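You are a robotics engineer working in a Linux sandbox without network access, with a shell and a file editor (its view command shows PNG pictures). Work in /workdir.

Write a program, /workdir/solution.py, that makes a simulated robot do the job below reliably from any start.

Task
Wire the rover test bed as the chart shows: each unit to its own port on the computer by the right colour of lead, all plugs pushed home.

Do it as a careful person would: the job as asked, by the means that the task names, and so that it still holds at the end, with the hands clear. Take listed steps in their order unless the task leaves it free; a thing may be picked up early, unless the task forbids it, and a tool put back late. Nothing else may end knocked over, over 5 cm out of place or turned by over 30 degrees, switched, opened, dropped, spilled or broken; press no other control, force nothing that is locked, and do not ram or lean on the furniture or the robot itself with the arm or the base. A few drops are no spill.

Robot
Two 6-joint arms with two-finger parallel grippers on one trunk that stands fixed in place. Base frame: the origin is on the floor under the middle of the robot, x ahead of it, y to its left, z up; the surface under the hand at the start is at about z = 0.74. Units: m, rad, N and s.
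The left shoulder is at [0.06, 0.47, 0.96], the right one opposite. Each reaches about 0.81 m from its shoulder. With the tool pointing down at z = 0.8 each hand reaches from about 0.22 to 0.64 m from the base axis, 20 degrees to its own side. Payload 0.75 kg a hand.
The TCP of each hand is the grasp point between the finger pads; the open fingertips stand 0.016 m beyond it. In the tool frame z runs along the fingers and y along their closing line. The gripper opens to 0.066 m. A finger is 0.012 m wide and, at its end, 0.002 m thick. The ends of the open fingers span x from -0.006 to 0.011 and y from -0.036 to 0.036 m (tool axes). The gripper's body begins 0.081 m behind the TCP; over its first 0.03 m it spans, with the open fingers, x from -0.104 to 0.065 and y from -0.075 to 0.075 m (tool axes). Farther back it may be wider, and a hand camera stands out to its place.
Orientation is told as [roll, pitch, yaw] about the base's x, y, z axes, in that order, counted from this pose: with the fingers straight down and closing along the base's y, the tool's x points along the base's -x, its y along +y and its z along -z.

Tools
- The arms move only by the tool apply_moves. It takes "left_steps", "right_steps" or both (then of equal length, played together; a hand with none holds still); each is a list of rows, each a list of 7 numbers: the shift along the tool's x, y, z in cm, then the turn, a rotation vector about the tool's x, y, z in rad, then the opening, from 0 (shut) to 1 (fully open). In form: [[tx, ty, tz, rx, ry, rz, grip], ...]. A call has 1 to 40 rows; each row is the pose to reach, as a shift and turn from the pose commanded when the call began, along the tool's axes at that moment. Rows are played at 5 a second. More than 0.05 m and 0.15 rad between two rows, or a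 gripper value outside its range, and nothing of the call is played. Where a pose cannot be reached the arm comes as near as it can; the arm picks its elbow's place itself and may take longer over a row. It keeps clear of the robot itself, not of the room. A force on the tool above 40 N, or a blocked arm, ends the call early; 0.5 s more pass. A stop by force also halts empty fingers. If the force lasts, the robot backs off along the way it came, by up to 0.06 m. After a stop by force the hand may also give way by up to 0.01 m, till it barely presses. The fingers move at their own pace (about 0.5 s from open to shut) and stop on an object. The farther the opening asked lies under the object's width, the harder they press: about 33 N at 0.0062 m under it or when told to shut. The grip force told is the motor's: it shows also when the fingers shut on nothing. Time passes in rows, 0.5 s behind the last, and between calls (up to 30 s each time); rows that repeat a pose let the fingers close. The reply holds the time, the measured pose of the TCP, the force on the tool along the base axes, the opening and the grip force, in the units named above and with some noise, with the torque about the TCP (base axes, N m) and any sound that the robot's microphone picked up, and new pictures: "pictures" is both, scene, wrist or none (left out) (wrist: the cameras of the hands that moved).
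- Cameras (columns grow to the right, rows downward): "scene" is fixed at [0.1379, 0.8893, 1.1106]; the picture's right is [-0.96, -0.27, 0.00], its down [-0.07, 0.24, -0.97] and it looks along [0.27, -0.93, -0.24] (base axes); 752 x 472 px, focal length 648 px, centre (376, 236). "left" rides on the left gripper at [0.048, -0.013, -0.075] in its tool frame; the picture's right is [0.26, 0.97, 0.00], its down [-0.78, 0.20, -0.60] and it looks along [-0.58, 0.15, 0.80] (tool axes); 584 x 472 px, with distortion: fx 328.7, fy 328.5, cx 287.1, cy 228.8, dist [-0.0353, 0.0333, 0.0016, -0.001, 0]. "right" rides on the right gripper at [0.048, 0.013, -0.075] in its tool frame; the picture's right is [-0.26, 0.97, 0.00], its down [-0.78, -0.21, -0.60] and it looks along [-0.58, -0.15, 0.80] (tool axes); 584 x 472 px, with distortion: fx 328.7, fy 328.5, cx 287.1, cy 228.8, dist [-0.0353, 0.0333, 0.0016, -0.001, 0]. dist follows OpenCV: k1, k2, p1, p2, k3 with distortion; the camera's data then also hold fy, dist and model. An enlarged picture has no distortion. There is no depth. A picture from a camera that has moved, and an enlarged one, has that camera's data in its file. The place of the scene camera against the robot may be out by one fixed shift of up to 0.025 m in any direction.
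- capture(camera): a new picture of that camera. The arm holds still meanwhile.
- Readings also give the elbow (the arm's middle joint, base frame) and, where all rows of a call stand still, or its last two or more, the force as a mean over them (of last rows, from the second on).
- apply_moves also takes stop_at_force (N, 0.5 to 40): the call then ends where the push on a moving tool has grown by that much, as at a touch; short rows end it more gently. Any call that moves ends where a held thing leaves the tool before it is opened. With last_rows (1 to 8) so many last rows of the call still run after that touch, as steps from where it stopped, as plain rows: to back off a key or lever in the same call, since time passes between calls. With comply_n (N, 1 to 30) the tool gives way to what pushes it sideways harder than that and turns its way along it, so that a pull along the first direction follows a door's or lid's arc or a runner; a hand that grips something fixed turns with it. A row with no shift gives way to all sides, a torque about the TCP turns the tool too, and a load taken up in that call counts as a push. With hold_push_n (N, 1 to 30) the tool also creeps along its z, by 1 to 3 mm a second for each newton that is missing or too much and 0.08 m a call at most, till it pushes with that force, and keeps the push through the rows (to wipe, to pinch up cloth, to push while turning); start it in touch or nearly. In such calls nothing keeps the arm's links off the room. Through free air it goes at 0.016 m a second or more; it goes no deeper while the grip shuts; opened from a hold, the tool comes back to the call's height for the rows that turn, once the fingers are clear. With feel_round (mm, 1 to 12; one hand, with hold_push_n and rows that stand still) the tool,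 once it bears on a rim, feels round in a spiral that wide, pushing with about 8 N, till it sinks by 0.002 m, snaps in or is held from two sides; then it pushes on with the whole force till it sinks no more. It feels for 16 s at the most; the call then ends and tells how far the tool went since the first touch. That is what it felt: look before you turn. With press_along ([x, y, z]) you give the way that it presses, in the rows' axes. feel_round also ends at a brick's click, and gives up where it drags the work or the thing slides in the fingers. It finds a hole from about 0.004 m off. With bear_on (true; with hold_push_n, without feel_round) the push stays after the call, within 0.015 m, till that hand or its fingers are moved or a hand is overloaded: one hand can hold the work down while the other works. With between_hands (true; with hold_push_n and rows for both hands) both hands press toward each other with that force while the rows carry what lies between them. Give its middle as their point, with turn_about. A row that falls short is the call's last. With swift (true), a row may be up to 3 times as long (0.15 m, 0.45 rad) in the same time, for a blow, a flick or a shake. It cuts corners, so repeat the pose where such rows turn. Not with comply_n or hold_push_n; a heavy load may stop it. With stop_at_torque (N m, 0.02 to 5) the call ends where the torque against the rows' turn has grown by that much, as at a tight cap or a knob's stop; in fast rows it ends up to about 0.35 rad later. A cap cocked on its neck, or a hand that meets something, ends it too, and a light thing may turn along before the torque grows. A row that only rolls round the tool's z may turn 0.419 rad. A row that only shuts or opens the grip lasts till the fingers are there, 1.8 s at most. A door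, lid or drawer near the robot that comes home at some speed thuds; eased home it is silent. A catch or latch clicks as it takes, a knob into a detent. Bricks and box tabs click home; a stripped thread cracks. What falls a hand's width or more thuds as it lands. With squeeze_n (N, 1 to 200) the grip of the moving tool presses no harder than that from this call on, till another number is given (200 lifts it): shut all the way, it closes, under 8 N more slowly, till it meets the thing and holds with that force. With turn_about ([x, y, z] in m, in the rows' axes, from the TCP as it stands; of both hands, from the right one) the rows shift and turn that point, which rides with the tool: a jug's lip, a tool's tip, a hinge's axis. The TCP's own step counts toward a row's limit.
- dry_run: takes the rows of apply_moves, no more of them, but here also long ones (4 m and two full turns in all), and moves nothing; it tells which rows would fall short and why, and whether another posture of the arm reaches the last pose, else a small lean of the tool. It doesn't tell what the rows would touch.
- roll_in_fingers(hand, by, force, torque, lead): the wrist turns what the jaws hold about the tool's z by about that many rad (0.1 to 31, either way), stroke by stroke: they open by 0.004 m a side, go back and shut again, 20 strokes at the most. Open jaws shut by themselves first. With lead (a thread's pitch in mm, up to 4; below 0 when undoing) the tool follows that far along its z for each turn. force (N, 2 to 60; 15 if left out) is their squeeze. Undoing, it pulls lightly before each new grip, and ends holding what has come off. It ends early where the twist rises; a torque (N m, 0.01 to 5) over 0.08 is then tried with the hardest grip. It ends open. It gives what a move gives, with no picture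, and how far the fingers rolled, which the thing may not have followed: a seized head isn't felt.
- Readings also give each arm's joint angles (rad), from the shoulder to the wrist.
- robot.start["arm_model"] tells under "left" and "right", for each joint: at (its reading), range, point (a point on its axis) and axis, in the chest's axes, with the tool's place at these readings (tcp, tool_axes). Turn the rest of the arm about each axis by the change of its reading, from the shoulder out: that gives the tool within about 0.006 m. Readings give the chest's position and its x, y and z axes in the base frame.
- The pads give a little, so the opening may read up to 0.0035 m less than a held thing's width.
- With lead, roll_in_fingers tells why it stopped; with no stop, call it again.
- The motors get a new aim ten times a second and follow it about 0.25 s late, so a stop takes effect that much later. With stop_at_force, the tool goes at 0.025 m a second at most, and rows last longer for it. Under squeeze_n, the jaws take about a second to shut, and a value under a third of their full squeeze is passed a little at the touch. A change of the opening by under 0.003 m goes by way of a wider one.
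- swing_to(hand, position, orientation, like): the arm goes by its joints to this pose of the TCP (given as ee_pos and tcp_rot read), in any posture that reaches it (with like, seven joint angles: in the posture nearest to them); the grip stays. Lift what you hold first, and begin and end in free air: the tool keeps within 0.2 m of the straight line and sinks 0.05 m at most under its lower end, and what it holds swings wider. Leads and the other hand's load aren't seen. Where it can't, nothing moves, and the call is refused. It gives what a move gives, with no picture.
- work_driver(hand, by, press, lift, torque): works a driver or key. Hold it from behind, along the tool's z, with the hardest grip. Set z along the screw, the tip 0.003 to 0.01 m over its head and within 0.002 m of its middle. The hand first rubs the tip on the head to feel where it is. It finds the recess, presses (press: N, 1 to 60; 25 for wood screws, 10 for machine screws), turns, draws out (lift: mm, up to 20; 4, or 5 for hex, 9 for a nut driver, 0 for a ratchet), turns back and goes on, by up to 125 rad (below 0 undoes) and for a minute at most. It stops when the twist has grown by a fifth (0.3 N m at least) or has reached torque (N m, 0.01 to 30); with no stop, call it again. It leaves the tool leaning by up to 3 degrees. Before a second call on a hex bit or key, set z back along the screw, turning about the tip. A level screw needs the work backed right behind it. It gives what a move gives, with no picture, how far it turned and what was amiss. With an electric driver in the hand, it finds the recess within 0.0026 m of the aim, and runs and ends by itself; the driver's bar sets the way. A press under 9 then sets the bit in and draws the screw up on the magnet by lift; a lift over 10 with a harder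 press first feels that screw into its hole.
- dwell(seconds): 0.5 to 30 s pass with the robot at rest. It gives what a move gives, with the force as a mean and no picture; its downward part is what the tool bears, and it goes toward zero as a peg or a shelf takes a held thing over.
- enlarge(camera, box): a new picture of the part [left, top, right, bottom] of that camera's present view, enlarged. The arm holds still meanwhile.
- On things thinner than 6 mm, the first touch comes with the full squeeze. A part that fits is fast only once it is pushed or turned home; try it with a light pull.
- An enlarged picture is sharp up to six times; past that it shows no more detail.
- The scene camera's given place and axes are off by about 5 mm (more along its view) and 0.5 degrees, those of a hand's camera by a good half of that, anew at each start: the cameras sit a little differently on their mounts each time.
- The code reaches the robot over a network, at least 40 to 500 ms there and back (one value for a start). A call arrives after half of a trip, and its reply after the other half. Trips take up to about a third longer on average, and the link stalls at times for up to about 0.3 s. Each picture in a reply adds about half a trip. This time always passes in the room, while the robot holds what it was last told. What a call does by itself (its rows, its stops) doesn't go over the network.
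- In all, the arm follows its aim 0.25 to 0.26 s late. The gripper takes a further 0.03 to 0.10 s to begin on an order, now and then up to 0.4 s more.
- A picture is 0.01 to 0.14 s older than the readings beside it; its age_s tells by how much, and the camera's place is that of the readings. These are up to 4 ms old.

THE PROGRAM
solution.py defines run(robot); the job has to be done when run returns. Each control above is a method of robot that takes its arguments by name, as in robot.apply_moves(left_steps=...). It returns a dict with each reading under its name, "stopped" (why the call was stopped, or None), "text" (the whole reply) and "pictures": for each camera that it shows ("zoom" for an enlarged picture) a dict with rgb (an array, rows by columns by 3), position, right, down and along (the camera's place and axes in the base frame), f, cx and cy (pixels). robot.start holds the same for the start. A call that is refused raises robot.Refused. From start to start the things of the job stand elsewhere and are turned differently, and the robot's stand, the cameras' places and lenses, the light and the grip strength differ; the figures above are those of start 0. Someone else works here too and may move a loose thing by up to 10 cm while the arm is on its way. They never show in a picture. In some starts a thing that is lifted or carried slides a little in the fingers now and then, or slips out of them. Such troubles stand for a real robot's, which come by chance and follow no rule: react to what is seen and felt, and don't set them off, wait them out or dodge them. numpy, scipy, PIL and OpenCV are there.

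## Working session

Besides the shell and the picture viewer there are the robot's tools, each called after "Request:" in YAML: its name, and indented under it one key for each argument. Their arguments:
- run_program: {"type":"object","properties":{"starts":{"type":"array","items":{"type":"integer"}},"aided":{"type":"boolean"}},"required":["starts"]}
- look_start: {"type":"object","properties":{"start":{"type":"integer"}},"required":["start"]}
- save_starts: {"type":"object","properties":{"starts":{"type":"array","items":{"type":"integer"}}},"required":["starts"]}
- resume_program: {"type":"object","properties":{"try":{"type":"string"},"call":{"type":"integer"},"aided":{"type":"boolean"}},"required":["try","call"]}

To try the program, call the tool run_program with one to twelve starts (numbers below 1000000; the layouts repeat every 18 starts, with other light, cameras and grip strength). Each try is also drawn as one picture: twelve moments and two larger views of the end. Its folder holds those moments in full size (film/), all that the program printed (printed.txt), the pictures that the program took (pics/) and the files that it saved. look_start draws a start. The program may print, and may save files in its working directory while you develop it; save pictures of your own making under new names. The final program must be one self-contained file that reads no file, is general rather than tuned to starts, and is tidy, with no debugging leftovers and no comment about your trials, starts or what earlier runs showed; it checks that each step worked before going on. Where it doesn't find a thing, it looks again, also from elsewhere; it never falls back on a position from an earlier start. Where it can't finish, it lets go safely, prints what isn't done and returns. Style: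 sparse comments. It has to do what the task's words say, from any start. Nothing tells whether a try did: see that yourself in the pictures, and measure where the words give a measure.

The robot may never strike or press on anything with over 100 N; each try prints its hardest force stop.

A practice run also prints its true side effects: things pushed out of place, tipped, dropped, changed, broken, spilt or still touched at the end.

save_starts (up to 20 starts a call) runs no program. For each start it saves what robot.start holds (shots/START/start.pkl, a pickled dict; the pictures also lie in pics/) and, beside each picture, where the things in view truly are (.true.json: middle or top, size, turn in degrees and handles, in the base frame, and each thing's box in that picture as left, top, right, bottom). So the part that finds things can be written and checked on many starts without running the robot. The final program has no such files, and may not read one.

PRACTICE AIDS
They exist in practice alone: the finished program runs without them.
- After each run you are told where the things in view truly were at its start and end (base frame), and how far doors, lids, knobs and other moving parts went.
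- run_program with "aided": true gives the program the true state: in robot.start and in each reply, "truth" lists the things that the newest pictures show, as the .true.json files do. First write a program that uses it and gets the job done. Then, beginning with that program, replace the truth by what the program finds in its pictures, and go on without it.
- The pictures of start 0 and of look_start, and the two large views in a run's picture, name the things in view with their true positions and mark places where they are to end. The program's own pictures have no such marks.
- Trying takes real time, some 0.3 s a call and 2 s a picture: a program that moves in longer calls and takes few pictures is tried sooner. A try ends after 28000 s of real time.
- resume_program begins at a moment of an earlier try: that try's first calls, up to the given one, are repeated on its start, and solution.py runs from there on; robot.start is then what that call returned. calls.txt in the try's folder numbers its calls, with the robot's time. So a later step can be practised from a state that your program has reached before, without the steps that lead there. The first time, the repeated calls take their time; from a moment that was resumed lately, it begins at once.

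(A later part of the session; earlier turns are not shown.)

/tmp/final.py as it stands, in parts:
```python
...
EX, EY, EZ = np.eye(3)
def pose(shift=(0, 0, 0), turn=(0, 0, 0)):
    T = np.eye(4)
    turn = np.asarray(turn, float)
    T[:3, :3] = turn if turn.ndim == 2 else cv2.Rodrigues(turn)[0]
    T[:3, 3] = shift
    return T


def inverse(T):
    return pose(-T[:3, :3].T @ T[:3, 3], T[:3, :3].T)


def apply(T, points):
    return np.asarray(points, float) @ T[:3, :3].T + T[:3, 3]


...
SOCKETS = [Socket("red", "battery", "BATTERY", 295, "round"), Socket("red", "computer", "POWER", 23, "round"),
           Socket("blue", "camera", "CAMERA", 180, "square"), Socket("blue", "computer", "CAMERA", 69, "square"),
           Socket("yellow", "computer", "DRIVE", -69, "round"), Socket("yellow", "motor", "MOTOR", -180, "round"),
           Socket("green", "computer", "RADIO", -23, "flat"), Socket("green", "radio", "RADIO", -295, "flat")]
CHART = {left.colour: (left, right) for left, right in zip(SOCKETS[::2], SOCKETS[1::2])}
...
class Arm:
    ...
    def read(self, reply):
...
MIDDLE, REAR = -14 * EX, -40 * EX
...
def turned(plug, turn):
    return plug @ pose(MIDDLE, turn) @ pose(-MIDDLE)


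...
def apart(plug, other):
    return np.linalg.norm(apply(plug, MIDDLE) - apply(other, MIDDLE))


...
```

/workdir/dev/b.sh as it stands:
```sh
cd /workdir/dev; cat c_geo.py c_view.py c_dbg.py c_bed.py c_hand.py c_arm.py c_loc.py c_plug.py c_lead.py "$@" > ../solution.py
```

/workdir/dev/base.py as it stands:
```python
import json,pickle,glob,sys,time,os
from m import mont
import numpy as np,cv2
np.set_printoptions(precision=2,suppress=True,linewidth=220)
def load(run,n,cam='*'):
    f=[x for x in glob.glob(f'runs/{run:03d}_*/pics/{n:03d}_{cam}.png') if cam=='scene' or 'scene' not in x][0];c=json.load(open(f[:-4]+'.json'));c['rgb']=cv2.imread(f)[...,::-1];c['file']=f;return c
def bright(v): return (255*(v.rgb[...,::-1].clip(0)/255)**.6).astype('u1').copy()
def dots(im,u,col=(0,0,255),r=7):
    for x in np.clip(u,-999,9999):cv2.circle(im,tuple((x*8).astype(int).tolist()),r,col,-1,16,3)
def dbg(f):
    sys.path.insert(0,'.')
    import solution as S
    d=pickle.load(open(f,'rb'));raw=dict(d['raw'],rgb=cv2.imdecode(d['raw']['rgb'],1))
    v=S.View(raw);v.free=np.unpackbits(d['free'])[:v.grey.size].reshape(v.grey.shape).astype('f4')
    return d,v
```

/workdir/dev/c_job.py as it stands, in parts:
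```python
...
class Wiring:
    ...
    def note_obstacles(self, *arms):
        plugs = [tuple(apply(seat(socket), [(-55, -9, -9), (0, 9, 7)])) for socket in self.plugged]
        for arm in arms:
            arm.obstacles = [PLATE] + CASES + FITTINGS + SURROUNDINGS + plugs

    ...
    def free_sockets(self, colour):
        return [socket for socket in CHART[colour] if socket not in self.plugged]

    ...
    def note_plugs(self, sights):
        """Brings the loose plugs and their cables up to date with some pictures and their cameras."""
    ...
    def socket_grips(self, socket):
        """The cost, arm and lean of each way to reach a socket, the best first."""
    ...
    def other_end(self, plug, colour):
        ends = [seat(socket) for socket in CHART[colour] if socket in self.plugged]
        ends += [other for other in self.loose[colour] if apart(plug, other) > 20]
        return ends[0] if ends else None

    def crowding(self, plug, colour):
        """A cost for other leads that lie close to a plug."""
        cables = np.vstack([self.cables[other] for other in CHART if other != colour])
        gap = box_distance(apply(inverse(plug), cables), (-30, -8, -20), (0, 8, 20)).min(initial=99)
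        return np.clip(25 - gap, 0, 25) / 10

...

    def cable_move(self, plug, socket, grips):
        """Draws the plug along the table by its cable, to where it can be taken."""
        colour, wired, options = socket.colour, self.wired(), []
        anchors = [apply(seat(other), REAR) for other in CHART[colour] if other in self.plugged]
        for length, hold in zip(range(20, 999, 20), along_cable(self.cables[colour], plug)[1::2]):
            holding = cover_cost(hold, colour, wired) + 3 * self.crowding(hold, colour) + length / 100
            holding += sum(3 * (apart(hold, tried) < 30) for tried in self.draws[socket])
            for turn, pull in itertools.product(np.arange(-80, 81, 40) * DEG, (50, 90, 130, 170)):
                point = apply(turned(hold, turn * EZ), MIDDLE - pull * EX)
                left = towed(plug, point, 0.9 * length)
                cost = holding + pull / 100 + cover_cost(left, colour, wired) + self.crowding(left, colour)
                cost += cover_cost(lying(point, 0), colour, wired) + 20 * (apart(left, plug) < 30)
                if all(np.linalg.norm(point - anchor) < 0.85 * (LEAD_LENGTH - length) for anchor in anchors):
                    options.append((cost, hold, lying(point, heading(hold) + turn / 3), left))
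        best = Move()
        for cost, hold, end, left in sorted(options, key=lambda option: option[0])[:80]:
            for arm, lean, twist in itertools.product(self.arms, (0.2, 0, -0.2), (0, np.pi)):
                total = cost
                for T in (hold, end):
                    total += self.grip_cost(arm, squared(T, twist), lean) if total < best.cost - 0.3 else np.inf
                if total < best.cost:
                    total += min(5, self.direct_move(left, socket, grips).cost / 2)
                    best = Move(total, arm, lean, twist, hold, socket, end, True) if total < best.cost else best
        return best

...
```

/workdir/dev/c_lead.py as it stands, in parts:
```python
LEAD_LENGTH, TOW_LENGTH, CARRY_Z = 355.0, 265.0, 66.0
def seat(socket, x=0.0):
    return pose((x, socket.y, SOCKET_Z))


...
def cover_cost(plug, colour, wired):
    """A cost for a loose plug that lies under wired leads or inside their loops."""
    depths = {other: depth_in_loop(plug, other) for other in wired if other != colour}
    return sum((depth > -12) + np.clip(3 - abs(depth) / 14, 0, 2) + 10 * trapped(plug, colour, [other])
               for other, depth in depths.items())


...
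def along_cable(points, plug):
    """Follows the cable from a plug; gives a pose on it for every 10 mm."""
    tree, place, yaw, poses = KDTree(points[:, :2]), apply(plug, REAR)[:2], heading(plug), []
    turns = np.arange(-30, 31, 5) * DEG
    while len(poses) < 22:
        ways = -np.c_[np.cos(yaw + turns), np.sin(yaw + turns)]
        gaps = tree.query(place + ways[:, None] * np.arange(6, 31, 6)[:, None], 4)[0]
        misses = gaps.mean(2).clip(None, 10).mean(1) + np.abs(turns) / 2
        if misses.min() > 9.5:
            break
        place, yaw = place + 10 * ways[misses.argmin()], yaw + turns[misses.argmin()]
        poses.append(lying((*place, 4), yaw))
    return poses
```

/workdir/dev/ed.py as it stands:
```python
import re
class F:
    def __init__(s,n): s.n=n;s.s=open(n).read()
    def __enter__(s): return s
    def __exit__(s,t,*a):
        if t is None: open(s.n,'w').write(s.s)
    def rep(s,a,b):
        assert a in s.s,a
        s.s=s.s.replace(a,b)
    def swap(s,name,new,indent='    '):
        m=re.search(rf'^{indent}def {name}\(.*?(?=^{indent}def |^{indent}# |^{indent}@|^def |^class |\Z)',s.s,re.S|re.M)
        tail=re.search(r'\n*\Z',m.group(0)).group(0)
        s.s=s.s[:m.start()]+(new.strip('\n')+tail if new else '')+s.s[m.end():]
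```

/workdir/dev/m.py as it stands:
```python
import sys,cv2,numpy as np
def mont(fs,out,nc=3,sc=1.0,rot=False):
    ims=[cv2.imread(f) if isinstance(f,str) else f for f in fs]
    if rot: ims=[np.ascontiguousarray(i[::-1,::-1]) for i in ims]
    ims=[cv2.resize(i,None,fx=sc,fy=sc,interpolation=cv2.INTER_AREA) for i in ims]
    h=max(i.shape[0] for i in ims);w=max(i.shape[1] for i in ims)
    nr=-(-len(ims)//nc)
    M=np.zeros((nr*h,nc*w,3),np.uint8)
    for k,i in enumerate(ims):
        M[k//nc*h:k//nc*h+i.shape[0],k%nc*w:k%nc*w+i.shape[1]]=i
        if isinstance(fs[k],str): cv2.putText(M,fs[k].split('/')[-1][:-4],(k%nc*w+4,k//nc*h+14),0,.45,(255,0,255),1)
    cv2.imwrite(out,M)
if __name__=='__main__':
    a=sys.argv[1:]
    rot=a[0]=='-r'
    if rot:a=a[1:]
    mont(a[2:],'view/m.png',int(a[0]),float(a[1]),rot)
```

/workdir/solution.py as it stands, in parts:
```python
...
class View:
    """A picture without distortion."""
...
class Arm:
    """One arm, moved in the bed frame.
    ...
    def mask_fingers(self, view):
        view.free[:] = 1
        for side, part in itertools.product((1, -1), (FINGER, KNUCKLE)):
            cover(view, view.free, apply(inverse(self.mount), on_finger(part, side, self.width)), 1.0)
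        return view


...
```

```bash
cd /workdir; for s in 51 43 30 32; do echo "== $s"; grep -v "bed \|inspect\|order" runs/020_start$s/log.txt | grep -B5 "TROUBLE" | cut -c1-170; done
```

```text
== 51
 plan yellow -69 left 0.00 lean 33 twist 0 (-46,46,23) None  
   hover [-5.   1.   1.  -0.6  0.  22. ]
 plan yellow -69 left 0.00 lean 33 twist 0 (-51,45,45) None  
   hover [  4.   -2.   -1.4   1.9   1.  -21. ]
 plan yellow -69 left 0.00 lean 33 twist 0 (-47,46,24) None  
 TROUBLE the yellow plug does not lie as it was seen
--
 plan yellow -69 left 0.08 lean 27 twist 0 (-47,48,19) None  
   hover [-5.6 -3.3  2.   7.6  0.7 25.6]
 plan yellow -69 left 0.00 lean 33 twist 0 (-52,43,44) None  
   hover [  5.3  -1.6  -1.1   1.8   1.3 -19.6]
 plan yellow -69 left 0.00 lean 33 twist 0 (-47,46,25) None  
 TROUBLE the yellow plug does not lie as it was seen
== 43
   parting 0 [0.0, 0.0, 0.0, 0.0, 0.0]
#50   near [1.0] 93 [-1.6 -2.1 -0.3  2.3  3.7 -3.2] [-122.7  -78.4    6.9    3.7    3.   -59. ]
   grip [-0.5 -0.3  0.6] 16.10 [-6.9 -1.   6.3]
#51   caught [0 0 0]
 STOP stopped in row 5 (left hand): the held thing left the tool; the commanded pose is now the measured one []
 TROUBLE the arm was stopped on its way
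--
 plan red 295 left 0.79 lean 45 twist 0 (-117,312,67) None  
   hover [-2.7  3.3  2.4  7.9 -1.6  5.1]
#102   near [1.0] 96 [ 2.3  0.4 -1.2  0.2 -0.3 -0.4] [-121.2  313.7    6.2    0.1   -0.3   72.3]
   grip [-0.5 -0.5 -0.1] 15.90 [ 2.7 -3.4  0. ]
 STOP None ["left hand out of reach, approached as far as the arm can: row 24 (row 24: the arm can't take that pose from this posture; short by 0.002 m and 0.052 rad)"]
 TROUBLE the arm was stopped on its way
 survey 451.80 ['red']
 search left ((330, 380, 1020), 10, 0)
 plan red 295 left 0.80 lean 45 twist 0 (-83,292,44) None  
 STOP None ["left hand out of reach, approached as far as the arm can: row 22 (row 22: the arm can't take that pose from this posture; short by 0.014 m and 0.07 rad)"]
 TROUBLE the arm was stopped on its way
== 30
   push 7 [-1.4  0.2 -0.7  0.8 -0.1 -0.4] [-16.7   9.3   3.4] 
   push 10 [ 1.3  0.3 -0.7  0.3 -0.3 -0.5] [-14.3   3.8  -3.4] snap
 survey 444.20 r(-66,238,38) []
 plan red 295 left 0.45 lean 42 twist 0 (-66,238,38) None  
 STOP None ["left hand out of reach, approached as far as the arm can: row 17 (row 17: the arm can't take that pose from this posture; short by 0.012 m and 0.07 rad)"]
 TROUBLE the arm was stopped on its way
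--
   push 0 [ 0.7  0.2 -0.3 -0.1  0.4  0.4] [-11.8   2.5   9.2] 
   push 4 [ 1.4  0.3 -0.2 -0.1  0.3  0.1] [-15.5   1.9   6.2] 
   push 7 [ 1.7  0.3 -0.4 -0.   0.3 -0.1] [-20.4   2.3   8.7] 
   push 10 [ 1.7  0.4 -0.4  0.1  0.3 -0. ] [-23.5   3.8   8.7] 
 STOP None ["left hand out of reach, approached as far as the arm can: row 3 (row 3: the arm can't take that pose from this posture; short by 0.008 m and 0.035 rad)"]
 TROUBLE the arm was stopped on its way
== 32
 survey 212.50 r(-166,373,33) r(-93,267,38) b(-99,-62,-93) g(-111,-201,13) g(-82,-329,13) []
 plan blue 69 left 1.87 lean 39 twist 20 (-99,-62,-93) None  
   hover [ 9.3  2.6 -1.7 -3.7  3.3  4.8]
   parting 0 [4.0, 4.0, 4.0, 4.0, 3.1]
#52   near [0.25, 0.29, 0.24, 0.46, 0.54, 0.11, 0.93] 53 [ 6.9 -7.5  3.9 78.9 25.6  6.8] [-104.5  -79.1   10.3   82.4  -42.1  -62. ]
 TROUBLE a pose is out of reach
```

```bash
cd /workdir; cat dev/mkset.py; cat dev/c_geo.py | head -30; grep -h "short by" runs/*/log.txt | cut -c1-260 | sort | uniq | head -20; ls runs/020_start62/pics | grep -E "left|right" | grep png | tail -8
```

```text
from base import *
sys.path.insert(0,'.')
import solution as S
from solution import *
S.trace=lambda *a,**k:None
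out=pickle.load(open('dev/set.pkl','rb')) if os.path.exists('dev/set.pkl') else {}
class R: start=pickle.load(open('shots/0/start.pkl','rb'))
arms={s:Arm(R,s) for s in('left','right')}
def pic(f):
    c=json.load(open(f[:-4]+'.json'));c['rgb']=cv2.imread(f)[...,::-1];return c
for run in sys.argv[1:]:
  for f in sorted(glob.glob(f'runs/{run}*/pics/*_left.png')+glob.glob(f'runs/{run}*/pics/*_right.png')):
    c=json.load(open(f[:-4]+'.json'))
    if f in out or c['position'][2]<.97 or int(f.split('/')[-1][:3])<30:continue
    a=arms[f.split('_')[-1][:-4]];view=a.mask_fingers(View(pic(f)))
    camera=pose(np.array(c['position'])*1000,np.array([c[k] for k in('right','down','along')]).T);best=None
    for bed in guess_bed(view,camera):
        T=inverse(camera)@bed
        starts=[pose(d*EZ,r*DEG*EZ)@T for d in(-12,0,12) for r in(-3,-1.5,0,1.5,3)]
        T=best_shift(view,view.grey,view.free,bed_outline(inverse(T)[:3,3],2.5),starts,18,2.5)
        fit=Fit(view,view.grey,view.free,lambda eye:bed_outline(eye,2),T,T,weights(30,30,30,.06,.06,.06),(8,6,5,4,3,3),.04)
        best=fit if best is None or fit.count>best.count else best
        if best.share>.7:break
    print(f,best.count,round(best.share,2),flush=True)
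    out[f]=inverse(best.pose) if best.share>.6 and best.count>100 else None
pickle.dump(out,open('dev/set.pkl','wb'))
import copy
import itertools
from collections import namedtuple

import cv2
import numpy as np
from scipy.spatial import KDTree
from scipy.spatial.transform import Rotation

# Lengths are in mm, angles in rad, poses are 4x4 matrices.
DEG = np.pi / 180
EX, EY, EZ = np.eye(3)


def pose(shift=(0, 0, 0), turn=(0, 0, 0)):
    T = np.eye(4)
    turn = np.asarray(turn, float)
    T[:3, :3] = turn if turn.ndim == 2 else cv2.Rodrigues(turn)[0]
    T[:3, 3] = shift
    return T


def inverse(T):
    return pose(-T[:3, :3].T @ T[:3, 3], T[:3, :3].T)


def apply(T, points):
    return np.asarray(points, float) @ T[:3, :3].T + T[:3, 3]


 STOP None ["left hand out of reach, approached as far as the arm can: row 17 (row 17: the arm can't take that pose from this posture; short by 0.012 m and 0.07 rad)"]
 STOP None ["left hand out of reach, approached as far as the arm can: row 17 (row 17: the arm can't take that pose from this posture; short by 0.019 m and 0.052 rad)"]
 STOP None ["left hand out of reach, approached as far as the arm can: row 22 (row 22: the arm can't take that pose from this posture; short by 0.014 m and 0.07 rad)"]
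 STOP None ["left hand out of reach, approached as far as the arm can: row 24 (row 24: the arm can't take that pose from this posture; short by 0.002 m and 0.052 rad)"]
 STOP None ["left hand out of reach, approached as far as the arm can: row 3 (row 3: the arm can't take that pose from this posture; short by 0.008 m and 0.035 rad)"]
 STOP None ["right hand out of reach, approached as far as the arm can: row 16 (row 16: the arm can't take that pose from this posture; short by 0.006 m and 0.017 rad)"]
330_right.png
335_right.png
395_left.png
396_right.png
401_left.png
402_right.png
406_left.png
407_right.png
```

```bash
cd /workdir; grep -rho "out of reach, approached.\{0,260\}" runs/*/printed.txt runs/*/log.txt | sort | uniq | grep -v "can: row [0-9]* (" | head -5
cat > dev/t13.py <<'E'
from base import *
sys.path.insert(0,'.')
import solution as S
from solution import *
S.trace=lambda *a,**k:None
cams=pickle.load(open('dev/set.pkl','rb'))
class R: start=pickle.load(open('shots/0/start.pkl','rb')); Refused=KeyError
arms={s:Arm(R,s) for s in('left','right')}
def pic(f):
    c=json.load(open(f[:-4]+'.json'));c['rgb']=cv2.imread(f)[...,::-1];return c
def sights(run,n):
    fs=[f'runs/{run}/pics/{n:03d}_left.png',f'runs/{run}/pics/{n+1:03d}_right.png']
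    return [(arms[f.split('_')[-1][:-4]].mask_fingers(View(pic(f))),cams[f]) for f in fs]
E
cd /workdir; PYTHONPATH=dev timeout 550 python3 dev/mkset.py 020_start62 020_start36 | awk '{print $1}' | sed 's/runs.020_start//; s/.pics//; s/.png//' | tr '\n' ' '
```

```text
Traceback (most recent call last):
  File "/workdir/dev/mkset.py", line 1, in <module>
    from base import *
  File "/workdir/dev/base.py", line 2, in <module>
    from m import mont
  File "/workdir/dev/m.py", line 1, in <module>
    import sys,cv2,numpy as np
ModuleNotFoundError: No module named 'cv2'
```

```bash
cd /workdir; echo $PYTHONPATH; timeout 550 python3 dev/mkset.py 020_start62 020_start36 | awk '{print $1}' | sed 's/runs.020_start//; s/.pics//; s/.png//' | tr '\n' ' '
```

```text
62/030_right 62/114_left 62/115_right 62/164_left 62/165_right 62/202_left 62/203_right 62/245_left 62/246_right 62/292_left 62/293_right 62/329_left 62/330_right 62/395_left 62/396_right 62/401_left 62/402_right 62/406_left 62/407_right 36/065_left 36/066_right 36/086_left 36/087_right 36/123_left 36/124_right 36/157_left 36/158_right 36/194_left 36/195_right 36/235_left 36/236_right 36/271_left 36/272_right 36/325_left 36/326_right 36/336_left 36/337_right 36/348_left 36/349_right 36/359_left 36/360_right 36/371_left 36/372_right 36/385_left 36/386_right 36/398_left 36/399_right 36/434_left 36/435_right 36/452_left 36/453_right 36/474_left 36/475_right 36/498_left 36/499_right 36/507_left 36/529_left 36/530_right 36/538_left 36/560_left 36/561_right 36/569_left 36/591_left 36/592_right 36/600_left 36/623_left 36/624_right 36/632_left 
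```

```bash
cd /workdir/dev; cat > /tmp/e.py <<'E'
import sys; sys.path.insert(0,'.')
from ed import F
with F('c_lead.py') as f:
    f.rep("while len(poses) < 22:","while len(poses) < 28:")
with F('c_job.py') as f:
    f.rep('''        anchors = [apply(seat(other), REAR) for other in CHART[colour] if other in self.plugged]
        for length, hold in zip(range(20, 999, 20), along_cable(self.cables[colour], plug)[1::2]):
            holding = cover_cost(hold, colour, wired) + 3 * self.crowding(hold, colour) + length / 100
            holding += sum(3 * (apart(hold, tried) < 30) for tried in self.draws[socket])
''','''        anchors = [apply(seat(other), REAR) for other in CHART[colour] if other in self.plugged]
        for length, hold in self.cable_holds(plug, colour):
            holding = cover_cost(hold, colour, wired) + 3 * self.crowding(hold, colour) + length / 100
            holding += sum(6 * (apart(hold, tried) < 30) for tried in self.draws[socket])
''')
    f.rep('''    def cable_move(self, plug, socket, grips):
''','''    def cable_holds(self, plug, colour):
        """Poses on a plug's cable, followed from both of its ends, each with its length from the plug."""
        cable, other = self.cables[colour], self.other_end(plug, colour)
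        holds = list(zip(range(20, 221, 20), along_cable(cable, plug)[1::2]))
        for length, hold in zip(range(140, 281, 20), [] if other is None else along_cable(cable, other)[13::2]):
            if all(apart(hold, known) > 15 for _, known in holds):
                holds.append((LEAD_LENGTH - length, turned(hold, np.pi * EZ)))
        return holds

    def cable_move(self, plug, socket, grips):
''')
E
python3 /tmp/e.py; cd ..; sh dev/b.sh c_job.py; cat >> dev/t13.py <<'E'
def job_for(run,n,plugged):
    job=Wiring(R);ss=sights(run,n)
    for a,(v,c),k in zip(job.arms,ss,(n,n+1)):
        p=pic(f'runs/{run}/pics/{k:03d}_{a.side}.png');cam=pose(np.array(p['position'])*1000,np.array([p[k] for k in('right','down','along')]).T)
        b=cam@inverse(c);a.bed=pose((536.5 if b[0,3]>512 else 486.5,BY,740))
    job.plugged=[s for s in SOCKETS if s.y in plugged];job.note_obstacles(*job.arms);job.note_plugs(ss)
    return job
def draw(job,colour):
    im=np.full((450,900,3),255,'u1');px=lambda p:np.c_[450-p[:,1],30-p[:,0]]
    for c,col in zip(('red','blue','yellow','green'),((0,0,255),(255,0,0),(0,200,220),(0,160,0))): dots(im,px(job.cables[c]),col,12)
    plug=job.loose[colour][0];s=job.free_sockets(colour)[0];job.in_work=s
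    def arrow(T,col): cv2.arrowedLine(im,*map(tuple,px(apply(T,[MIDDLE,(0,0,0)])).astype(int).tolist()),col,2,tipLength=.4)
    for l,h in job.cable_holds(plug,colour): arrow(h,(0,0,0))
    arrow(plug,(255,0,255));t=time.time();m=job.cable_move(plug,s,job.socket_grips(s));print(m.cost,time.time()-t)
    if m.arm: cv2.arrowedLine(im,*map(tuple,px(np.array([apply(T,MIDDLE) for T in(m.plug,m.spot)])).astype(int).tolist()),(255,0,255),1)
    return im
if __name__=='__main__':
    BY=-20
    a=draw(job_for('020_start62',395,[295,23,180,69,-69,-180,-295]),'green')
    b=draw(job_for('020_start36',325,[295,23,180,-23,-69,-180,-295]),'blue')
    cv2.imwrite('view/m.png',np.vstack([a,b]))
E
python3 dev/t13.py
```

```text
Traceback (most recent call last):
  File "/workdir/dev/t13.py", line 32, in <module>
    a=draw(job_for('020_start62',395,[295,23,180,69,-69,-180,-295]),'green')
           ~~~~~~~^^^^^^^^^^^^^^^^^^^^^^^^^^^^^^^^^^^^^^^^^^^^^^^^^
  File "/workdir/dev/t13.py", line 18, in job_for
    b=cam@inverse(c);a.bed=pose((536.5 if b[0,3]>512 else 486.5,BY,740))
          ~~~~~~~^^^
  File "/workdir/solution.py", line 24, in inverse
    return pose(-T[:3, :3].T @ T[:3, 3], T[:3, :3].T)
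                 ~^^^^^^^^
TypeError: 'NoneType' object is not subscriptable
```

View /workdir/view/m.png

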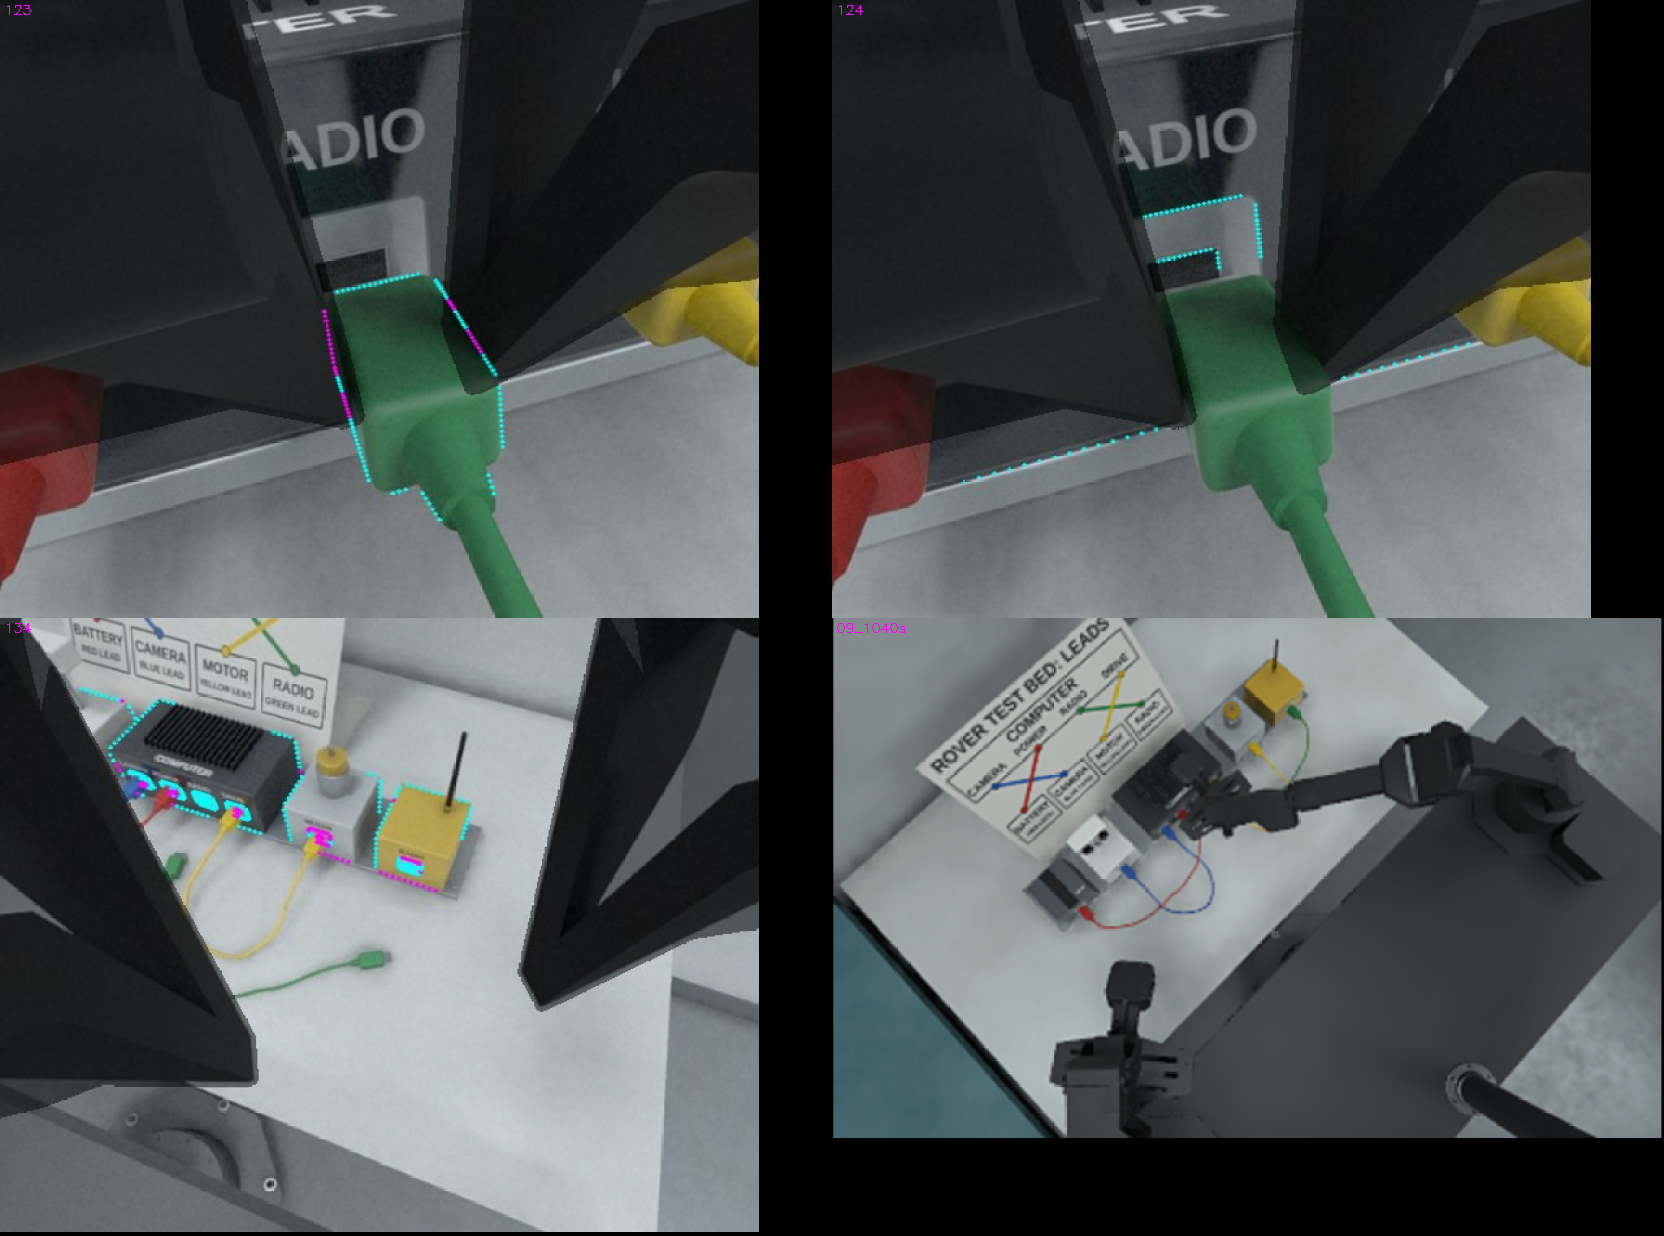

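```bash
cd /workdir; python3 -c "
import pickle
c=pickle.load(open('dev/set.pkl','rb'))
print([k[14:].replace('/pics','') for k,v in c.items() if v is None and '020_' in k])"; grep -h "first" runs/020_start62/log.txt runs/020_start36/log.txt
```

```text
['62/329_left.png', '62/395_left.png', '62/401_left.png', '62/406_left.png', '36/326_right.png', '36/337_right.png', '36/349_right.png', '36/360_right.png', '36/372_right.png', '36/560_left.png']
#3 first left 256 0.93 3 [538.3 -24.5 744.2   2.1  -2.1  -2.5]
#7 first right 323 1.00 5 [528.  -39.9 727.6   0.4   4.7  -3.3]
#2 first left 361 0.97 5 [484.7  83.2 739.1  -0.2   0.3   2.1]
#6 first right 239 0.90 4 [492.7  92.7 750.7   1.9  -1.8  -1.2]
```

```bash
cd /workdir; python3 - <<'E'
s=open('dev/t13.py').read()
s=s.replace("def sights(run,n):","""def told(f):
    p=json.load(open(f[:-4]+'.json'));return pose(np.array(p['position'])*1000,np.array([p[k] for k in('right','down','along')]).T)
for f in list(cams):
    if cams[f] is None and '020_' in f:
        g=min((g for g in cams if cams[g] is not None and g[:17]==f[:17] and g[-8:]==f[-8:]),key=lambda g:np.abs(told(g)-told(f)).sum());cams[f]=cams[g]@inverse(told(g))@told(f)
def sights(run,n):""").replace("    b=draw(","    BY=90\n    b=draw(")
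open('dev/t13.py','w').write(s)
E
python3 dev/t13.py
```

```text
38.583661547404965 4.268394947052002
7.130990987309318 0.2102065086364746
```

View /workdir/view/m.png

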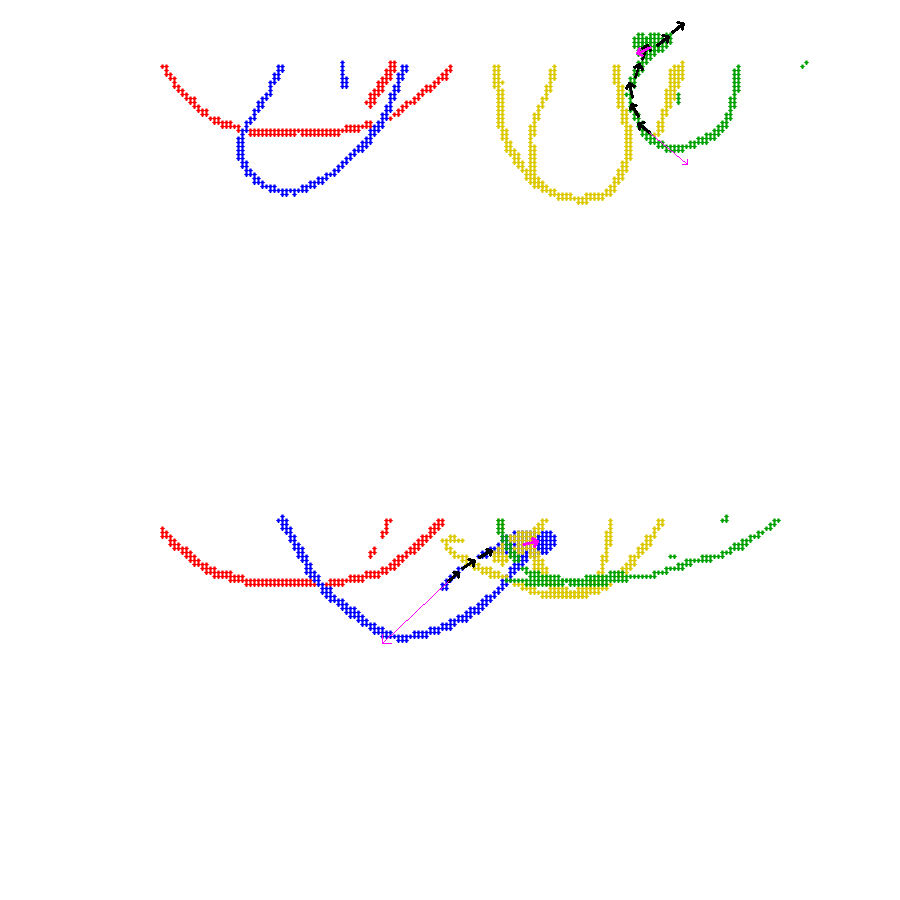

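```bash
cd /workdir; for f in runs/01[6-9]*/log.txt runs/020*/log.txt; do grep -v "bed \|inspect\|order\|EXTRA\| grip" $f | grep -B1 -A3 "CABLE" | grep -v "^--" | cut -c1-140 | sed "s|^|${f:5:11}|"; done | grep -v "020_start36" | head -70
```

```text
018_start12 survey 313.80 r(-68,267,-17) r(-15,342,-22) y(-122,82,62) []
018_start12 plan yellow -69 left 0.70 lean 11 twist 180 (-143,41,62) (-186,20,49) CABLE 
018_start12#58 no bed
018_start12   cable 18 -0.04 4.71
018_start12   drawn 2.00 [ 3.1 -4.8 -3.5]
018_start13 survey 478.60 r(-100,242,-3) r(-93,374,1) y(-24,-182,7) []
018_start13 plan yellow -180 left 3.59 lean 11 twist 0 (-176,-150,-78) (-195,-62,-78) CABLE 
018_start13   cable 18 0.00 -1.76
018_start13   drawn 3.00 [ 4.9 -6.2 -3.9]
018_start13 survey 501.80 r(-99,242,-3) r(-93,373,-0) y(-70,-151,-15) []
018_start16 survey 321.10 y(-99,90,16) ['yellow']
018_start16 plan yellow -69 left 1.70 lean 11 twist 180 (-193,43,31) (-270,-4,31) CABLE 
018_start16 search left ((330, 380, 1020), 10, 0)
018_start16#67 no bed
018_start16 search right ((330, 380, 1020), 10, 0)
018_start21 survey 348.30 r(-156,242,33) r(-180,347,27) y(-76,74,55) g(-110,61,7) g(-189,-223,-58) []
018_start21 plan yellow -69 left 1.70 lean 11 twist 0 (-146,-5,60) (-191,-83,60) CABLE 
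018_start21   cable 19 0.04 -0.51
018_start21   drawn 2.90 [-3.9  7.8  2.6]
018_start21 survey 378.10 r(-155,242,33) r(-179,347,27) y(-120,-2,53) g(-109,62,9) g(-188,-222,-57) []
018_start26 survey 383.80 g(-104,50,87) []
018_start26 plan green -23 right 6.93 lean 11 twist 0 (-99,-115,92) (-127,-155,79) CABLE 
018_start26   cable 17 0.14 5.60
018_start26 TROUBLE the fingers did not close on the green cable
018_start26 survey 403.30 g(-107,58,88) []
018_start26 plan green -23 right 7.23 lean 11 twist 0 (-108,-7,98) (-132,-50,84) CABLE 
018_start26   cable 16 -0.13 3.67
018_start26   drawn 1.20 [ 2.9  4.2 -3.7]
018_start26 survey 427.30 g(-117,4,69) []
018_start27 survey 230.80 r(-98,-61,-93) b(-98,-18,30) b(-73,-169,10) g(23,-410,29) g(-50,-299,35) []
018_start27 plan red 23 left 1.50 lean 11 twist 0 (-96,25,-83) (-107,115,-83) CABLE 
018_start27   cable 17 -0.06 -7.67
018_start27   drawn 1.30 [ 5.3 -4.8 -4. ]
018_start27 survey 257.90 r(-89,56,-59) b(-75,-171,9) b(-94,-37,12) g(-52,-299,35) g(23,-410,30) []
019_start18 survey 304.20 b(-76,-76,11) b(-103,-150,19) g(-35,-106,-14) g(-52,-242,-5) []
019_start18 plan blue 180 left 11.82 lean 11 twist 0 (-160,-83,-19) (-144,40,-46) CABLE 
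019_start18   cable 18 0.09 0.61
019_start18   drawn 2.20 [ 3.4 -4.2 -2.8]
019_start18 survey 334.20 b(-115,-73,-58) b(-113,-144,-38) g(-37,-103,-15) g(-55,-239,-10) []
019_start19 survey 341.80 b(-115,-88,-78) g(-67,-45,1) g(-94,-218,-13) []
019_start19 plan blue 69 left 1.55 lean 11 twist 0 (-145,-8,-63) (-186,72,-63) CABLE 
019_start19   cable 17 0.08 0.13
019_start19   drawn 2.40 [ 2.6 -4.  -3.2]
019_start19 survey 374.40 b(-148,-8,-59) g(-95,-220,-32) g(-104,37,15) []
019_start25 survey 353.90 r(-116,375,36) r(-40,267,35) b(-43,-71,-33) []
019_start25 plan blue 69 left 1.91 lean 11 twist 0 (-126,-6,-53) (-181,66,-53) CABLE 
019_start25   cable 18 -0.00 -2.85
019_start25   drawn 1.90 [ 2.6 -5.1 -2.5]
019_start25 survey 381.60 r(-116,375,36) r(-40,268,35) b(-118,-6,-45) []
019_start31 survey 312.80 r(-99,243,-5) r(-95,374,0) y(-118,85,58) []
019_start31 plan yellow -69 left 1.30 lean 11 twist 0 (-152,28,58) (-200,-48,58) CABLE 
019_start31   cable 19 -0.03 -2.35
019_start31   drawn 2.60 [-3.5  8.2  1.4]
019_start31 survey 337.70 r(-99,241,-3) r(-93,374,0) y(-171,3,61) []
019_start33 survey 370.90 r(-17,390,0) r(-15,263,3) b(-107,-63,106) b(-109,-216,-119) y(-94,107,66) []
019_start33 plan blue 69 left 22.45 lean 11 twist 180 (-95,-107,111) (-235,-193,84) CABLE ASIDE
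019_start33   cable 18 -0.12 -4.31
019_start33   drawn 2.90 [0.1 8.4 1.8]
019_start33 survey 410.40 r(-20,392,1) r(-13,266,4) b(-144,-258,-60) b(-222,-134,128) y(-174,-66,40) g(-92,-99,26) []
019_start33 survey 699.90 r(-19,394,7) r(-14,261,-0) b(-83,76,58) []
019_start33 plan blue 69 left 8.80 lean 11 twist 180 (-106,35,118) (-171,-19,91) CABLE 
019_start33   cable 33 -0.07 3.95
019_start33   drawn 0.80 [ 6.6 -3.  -3.4]
019_start33 survey 729.50 r(-19,391,1) r(-14,262,5) b(-155,26,105) []
019_start40 survey 335.90 r(-64,95,28) r(-91,219,11) y(-145,91,93) []
019_start40 plan yellow -69 left 1.70 lean 11 twist 0 (-156,7,68) (-189,-77,68) CABLE 
019_start40   cable 18 -0.06 -0.40
019_start40   drawn 2.70 [-5.3 10.4  1.4]
019_start40 survey 373.80 r(-80,-2,19) r(-92,224,44) y(-164,9,72) []
019_start44 survey 452.40 b(-44,-60,1) b(-32,-179,7) g(-117,-251,-21) g(-144,40,77) []
```

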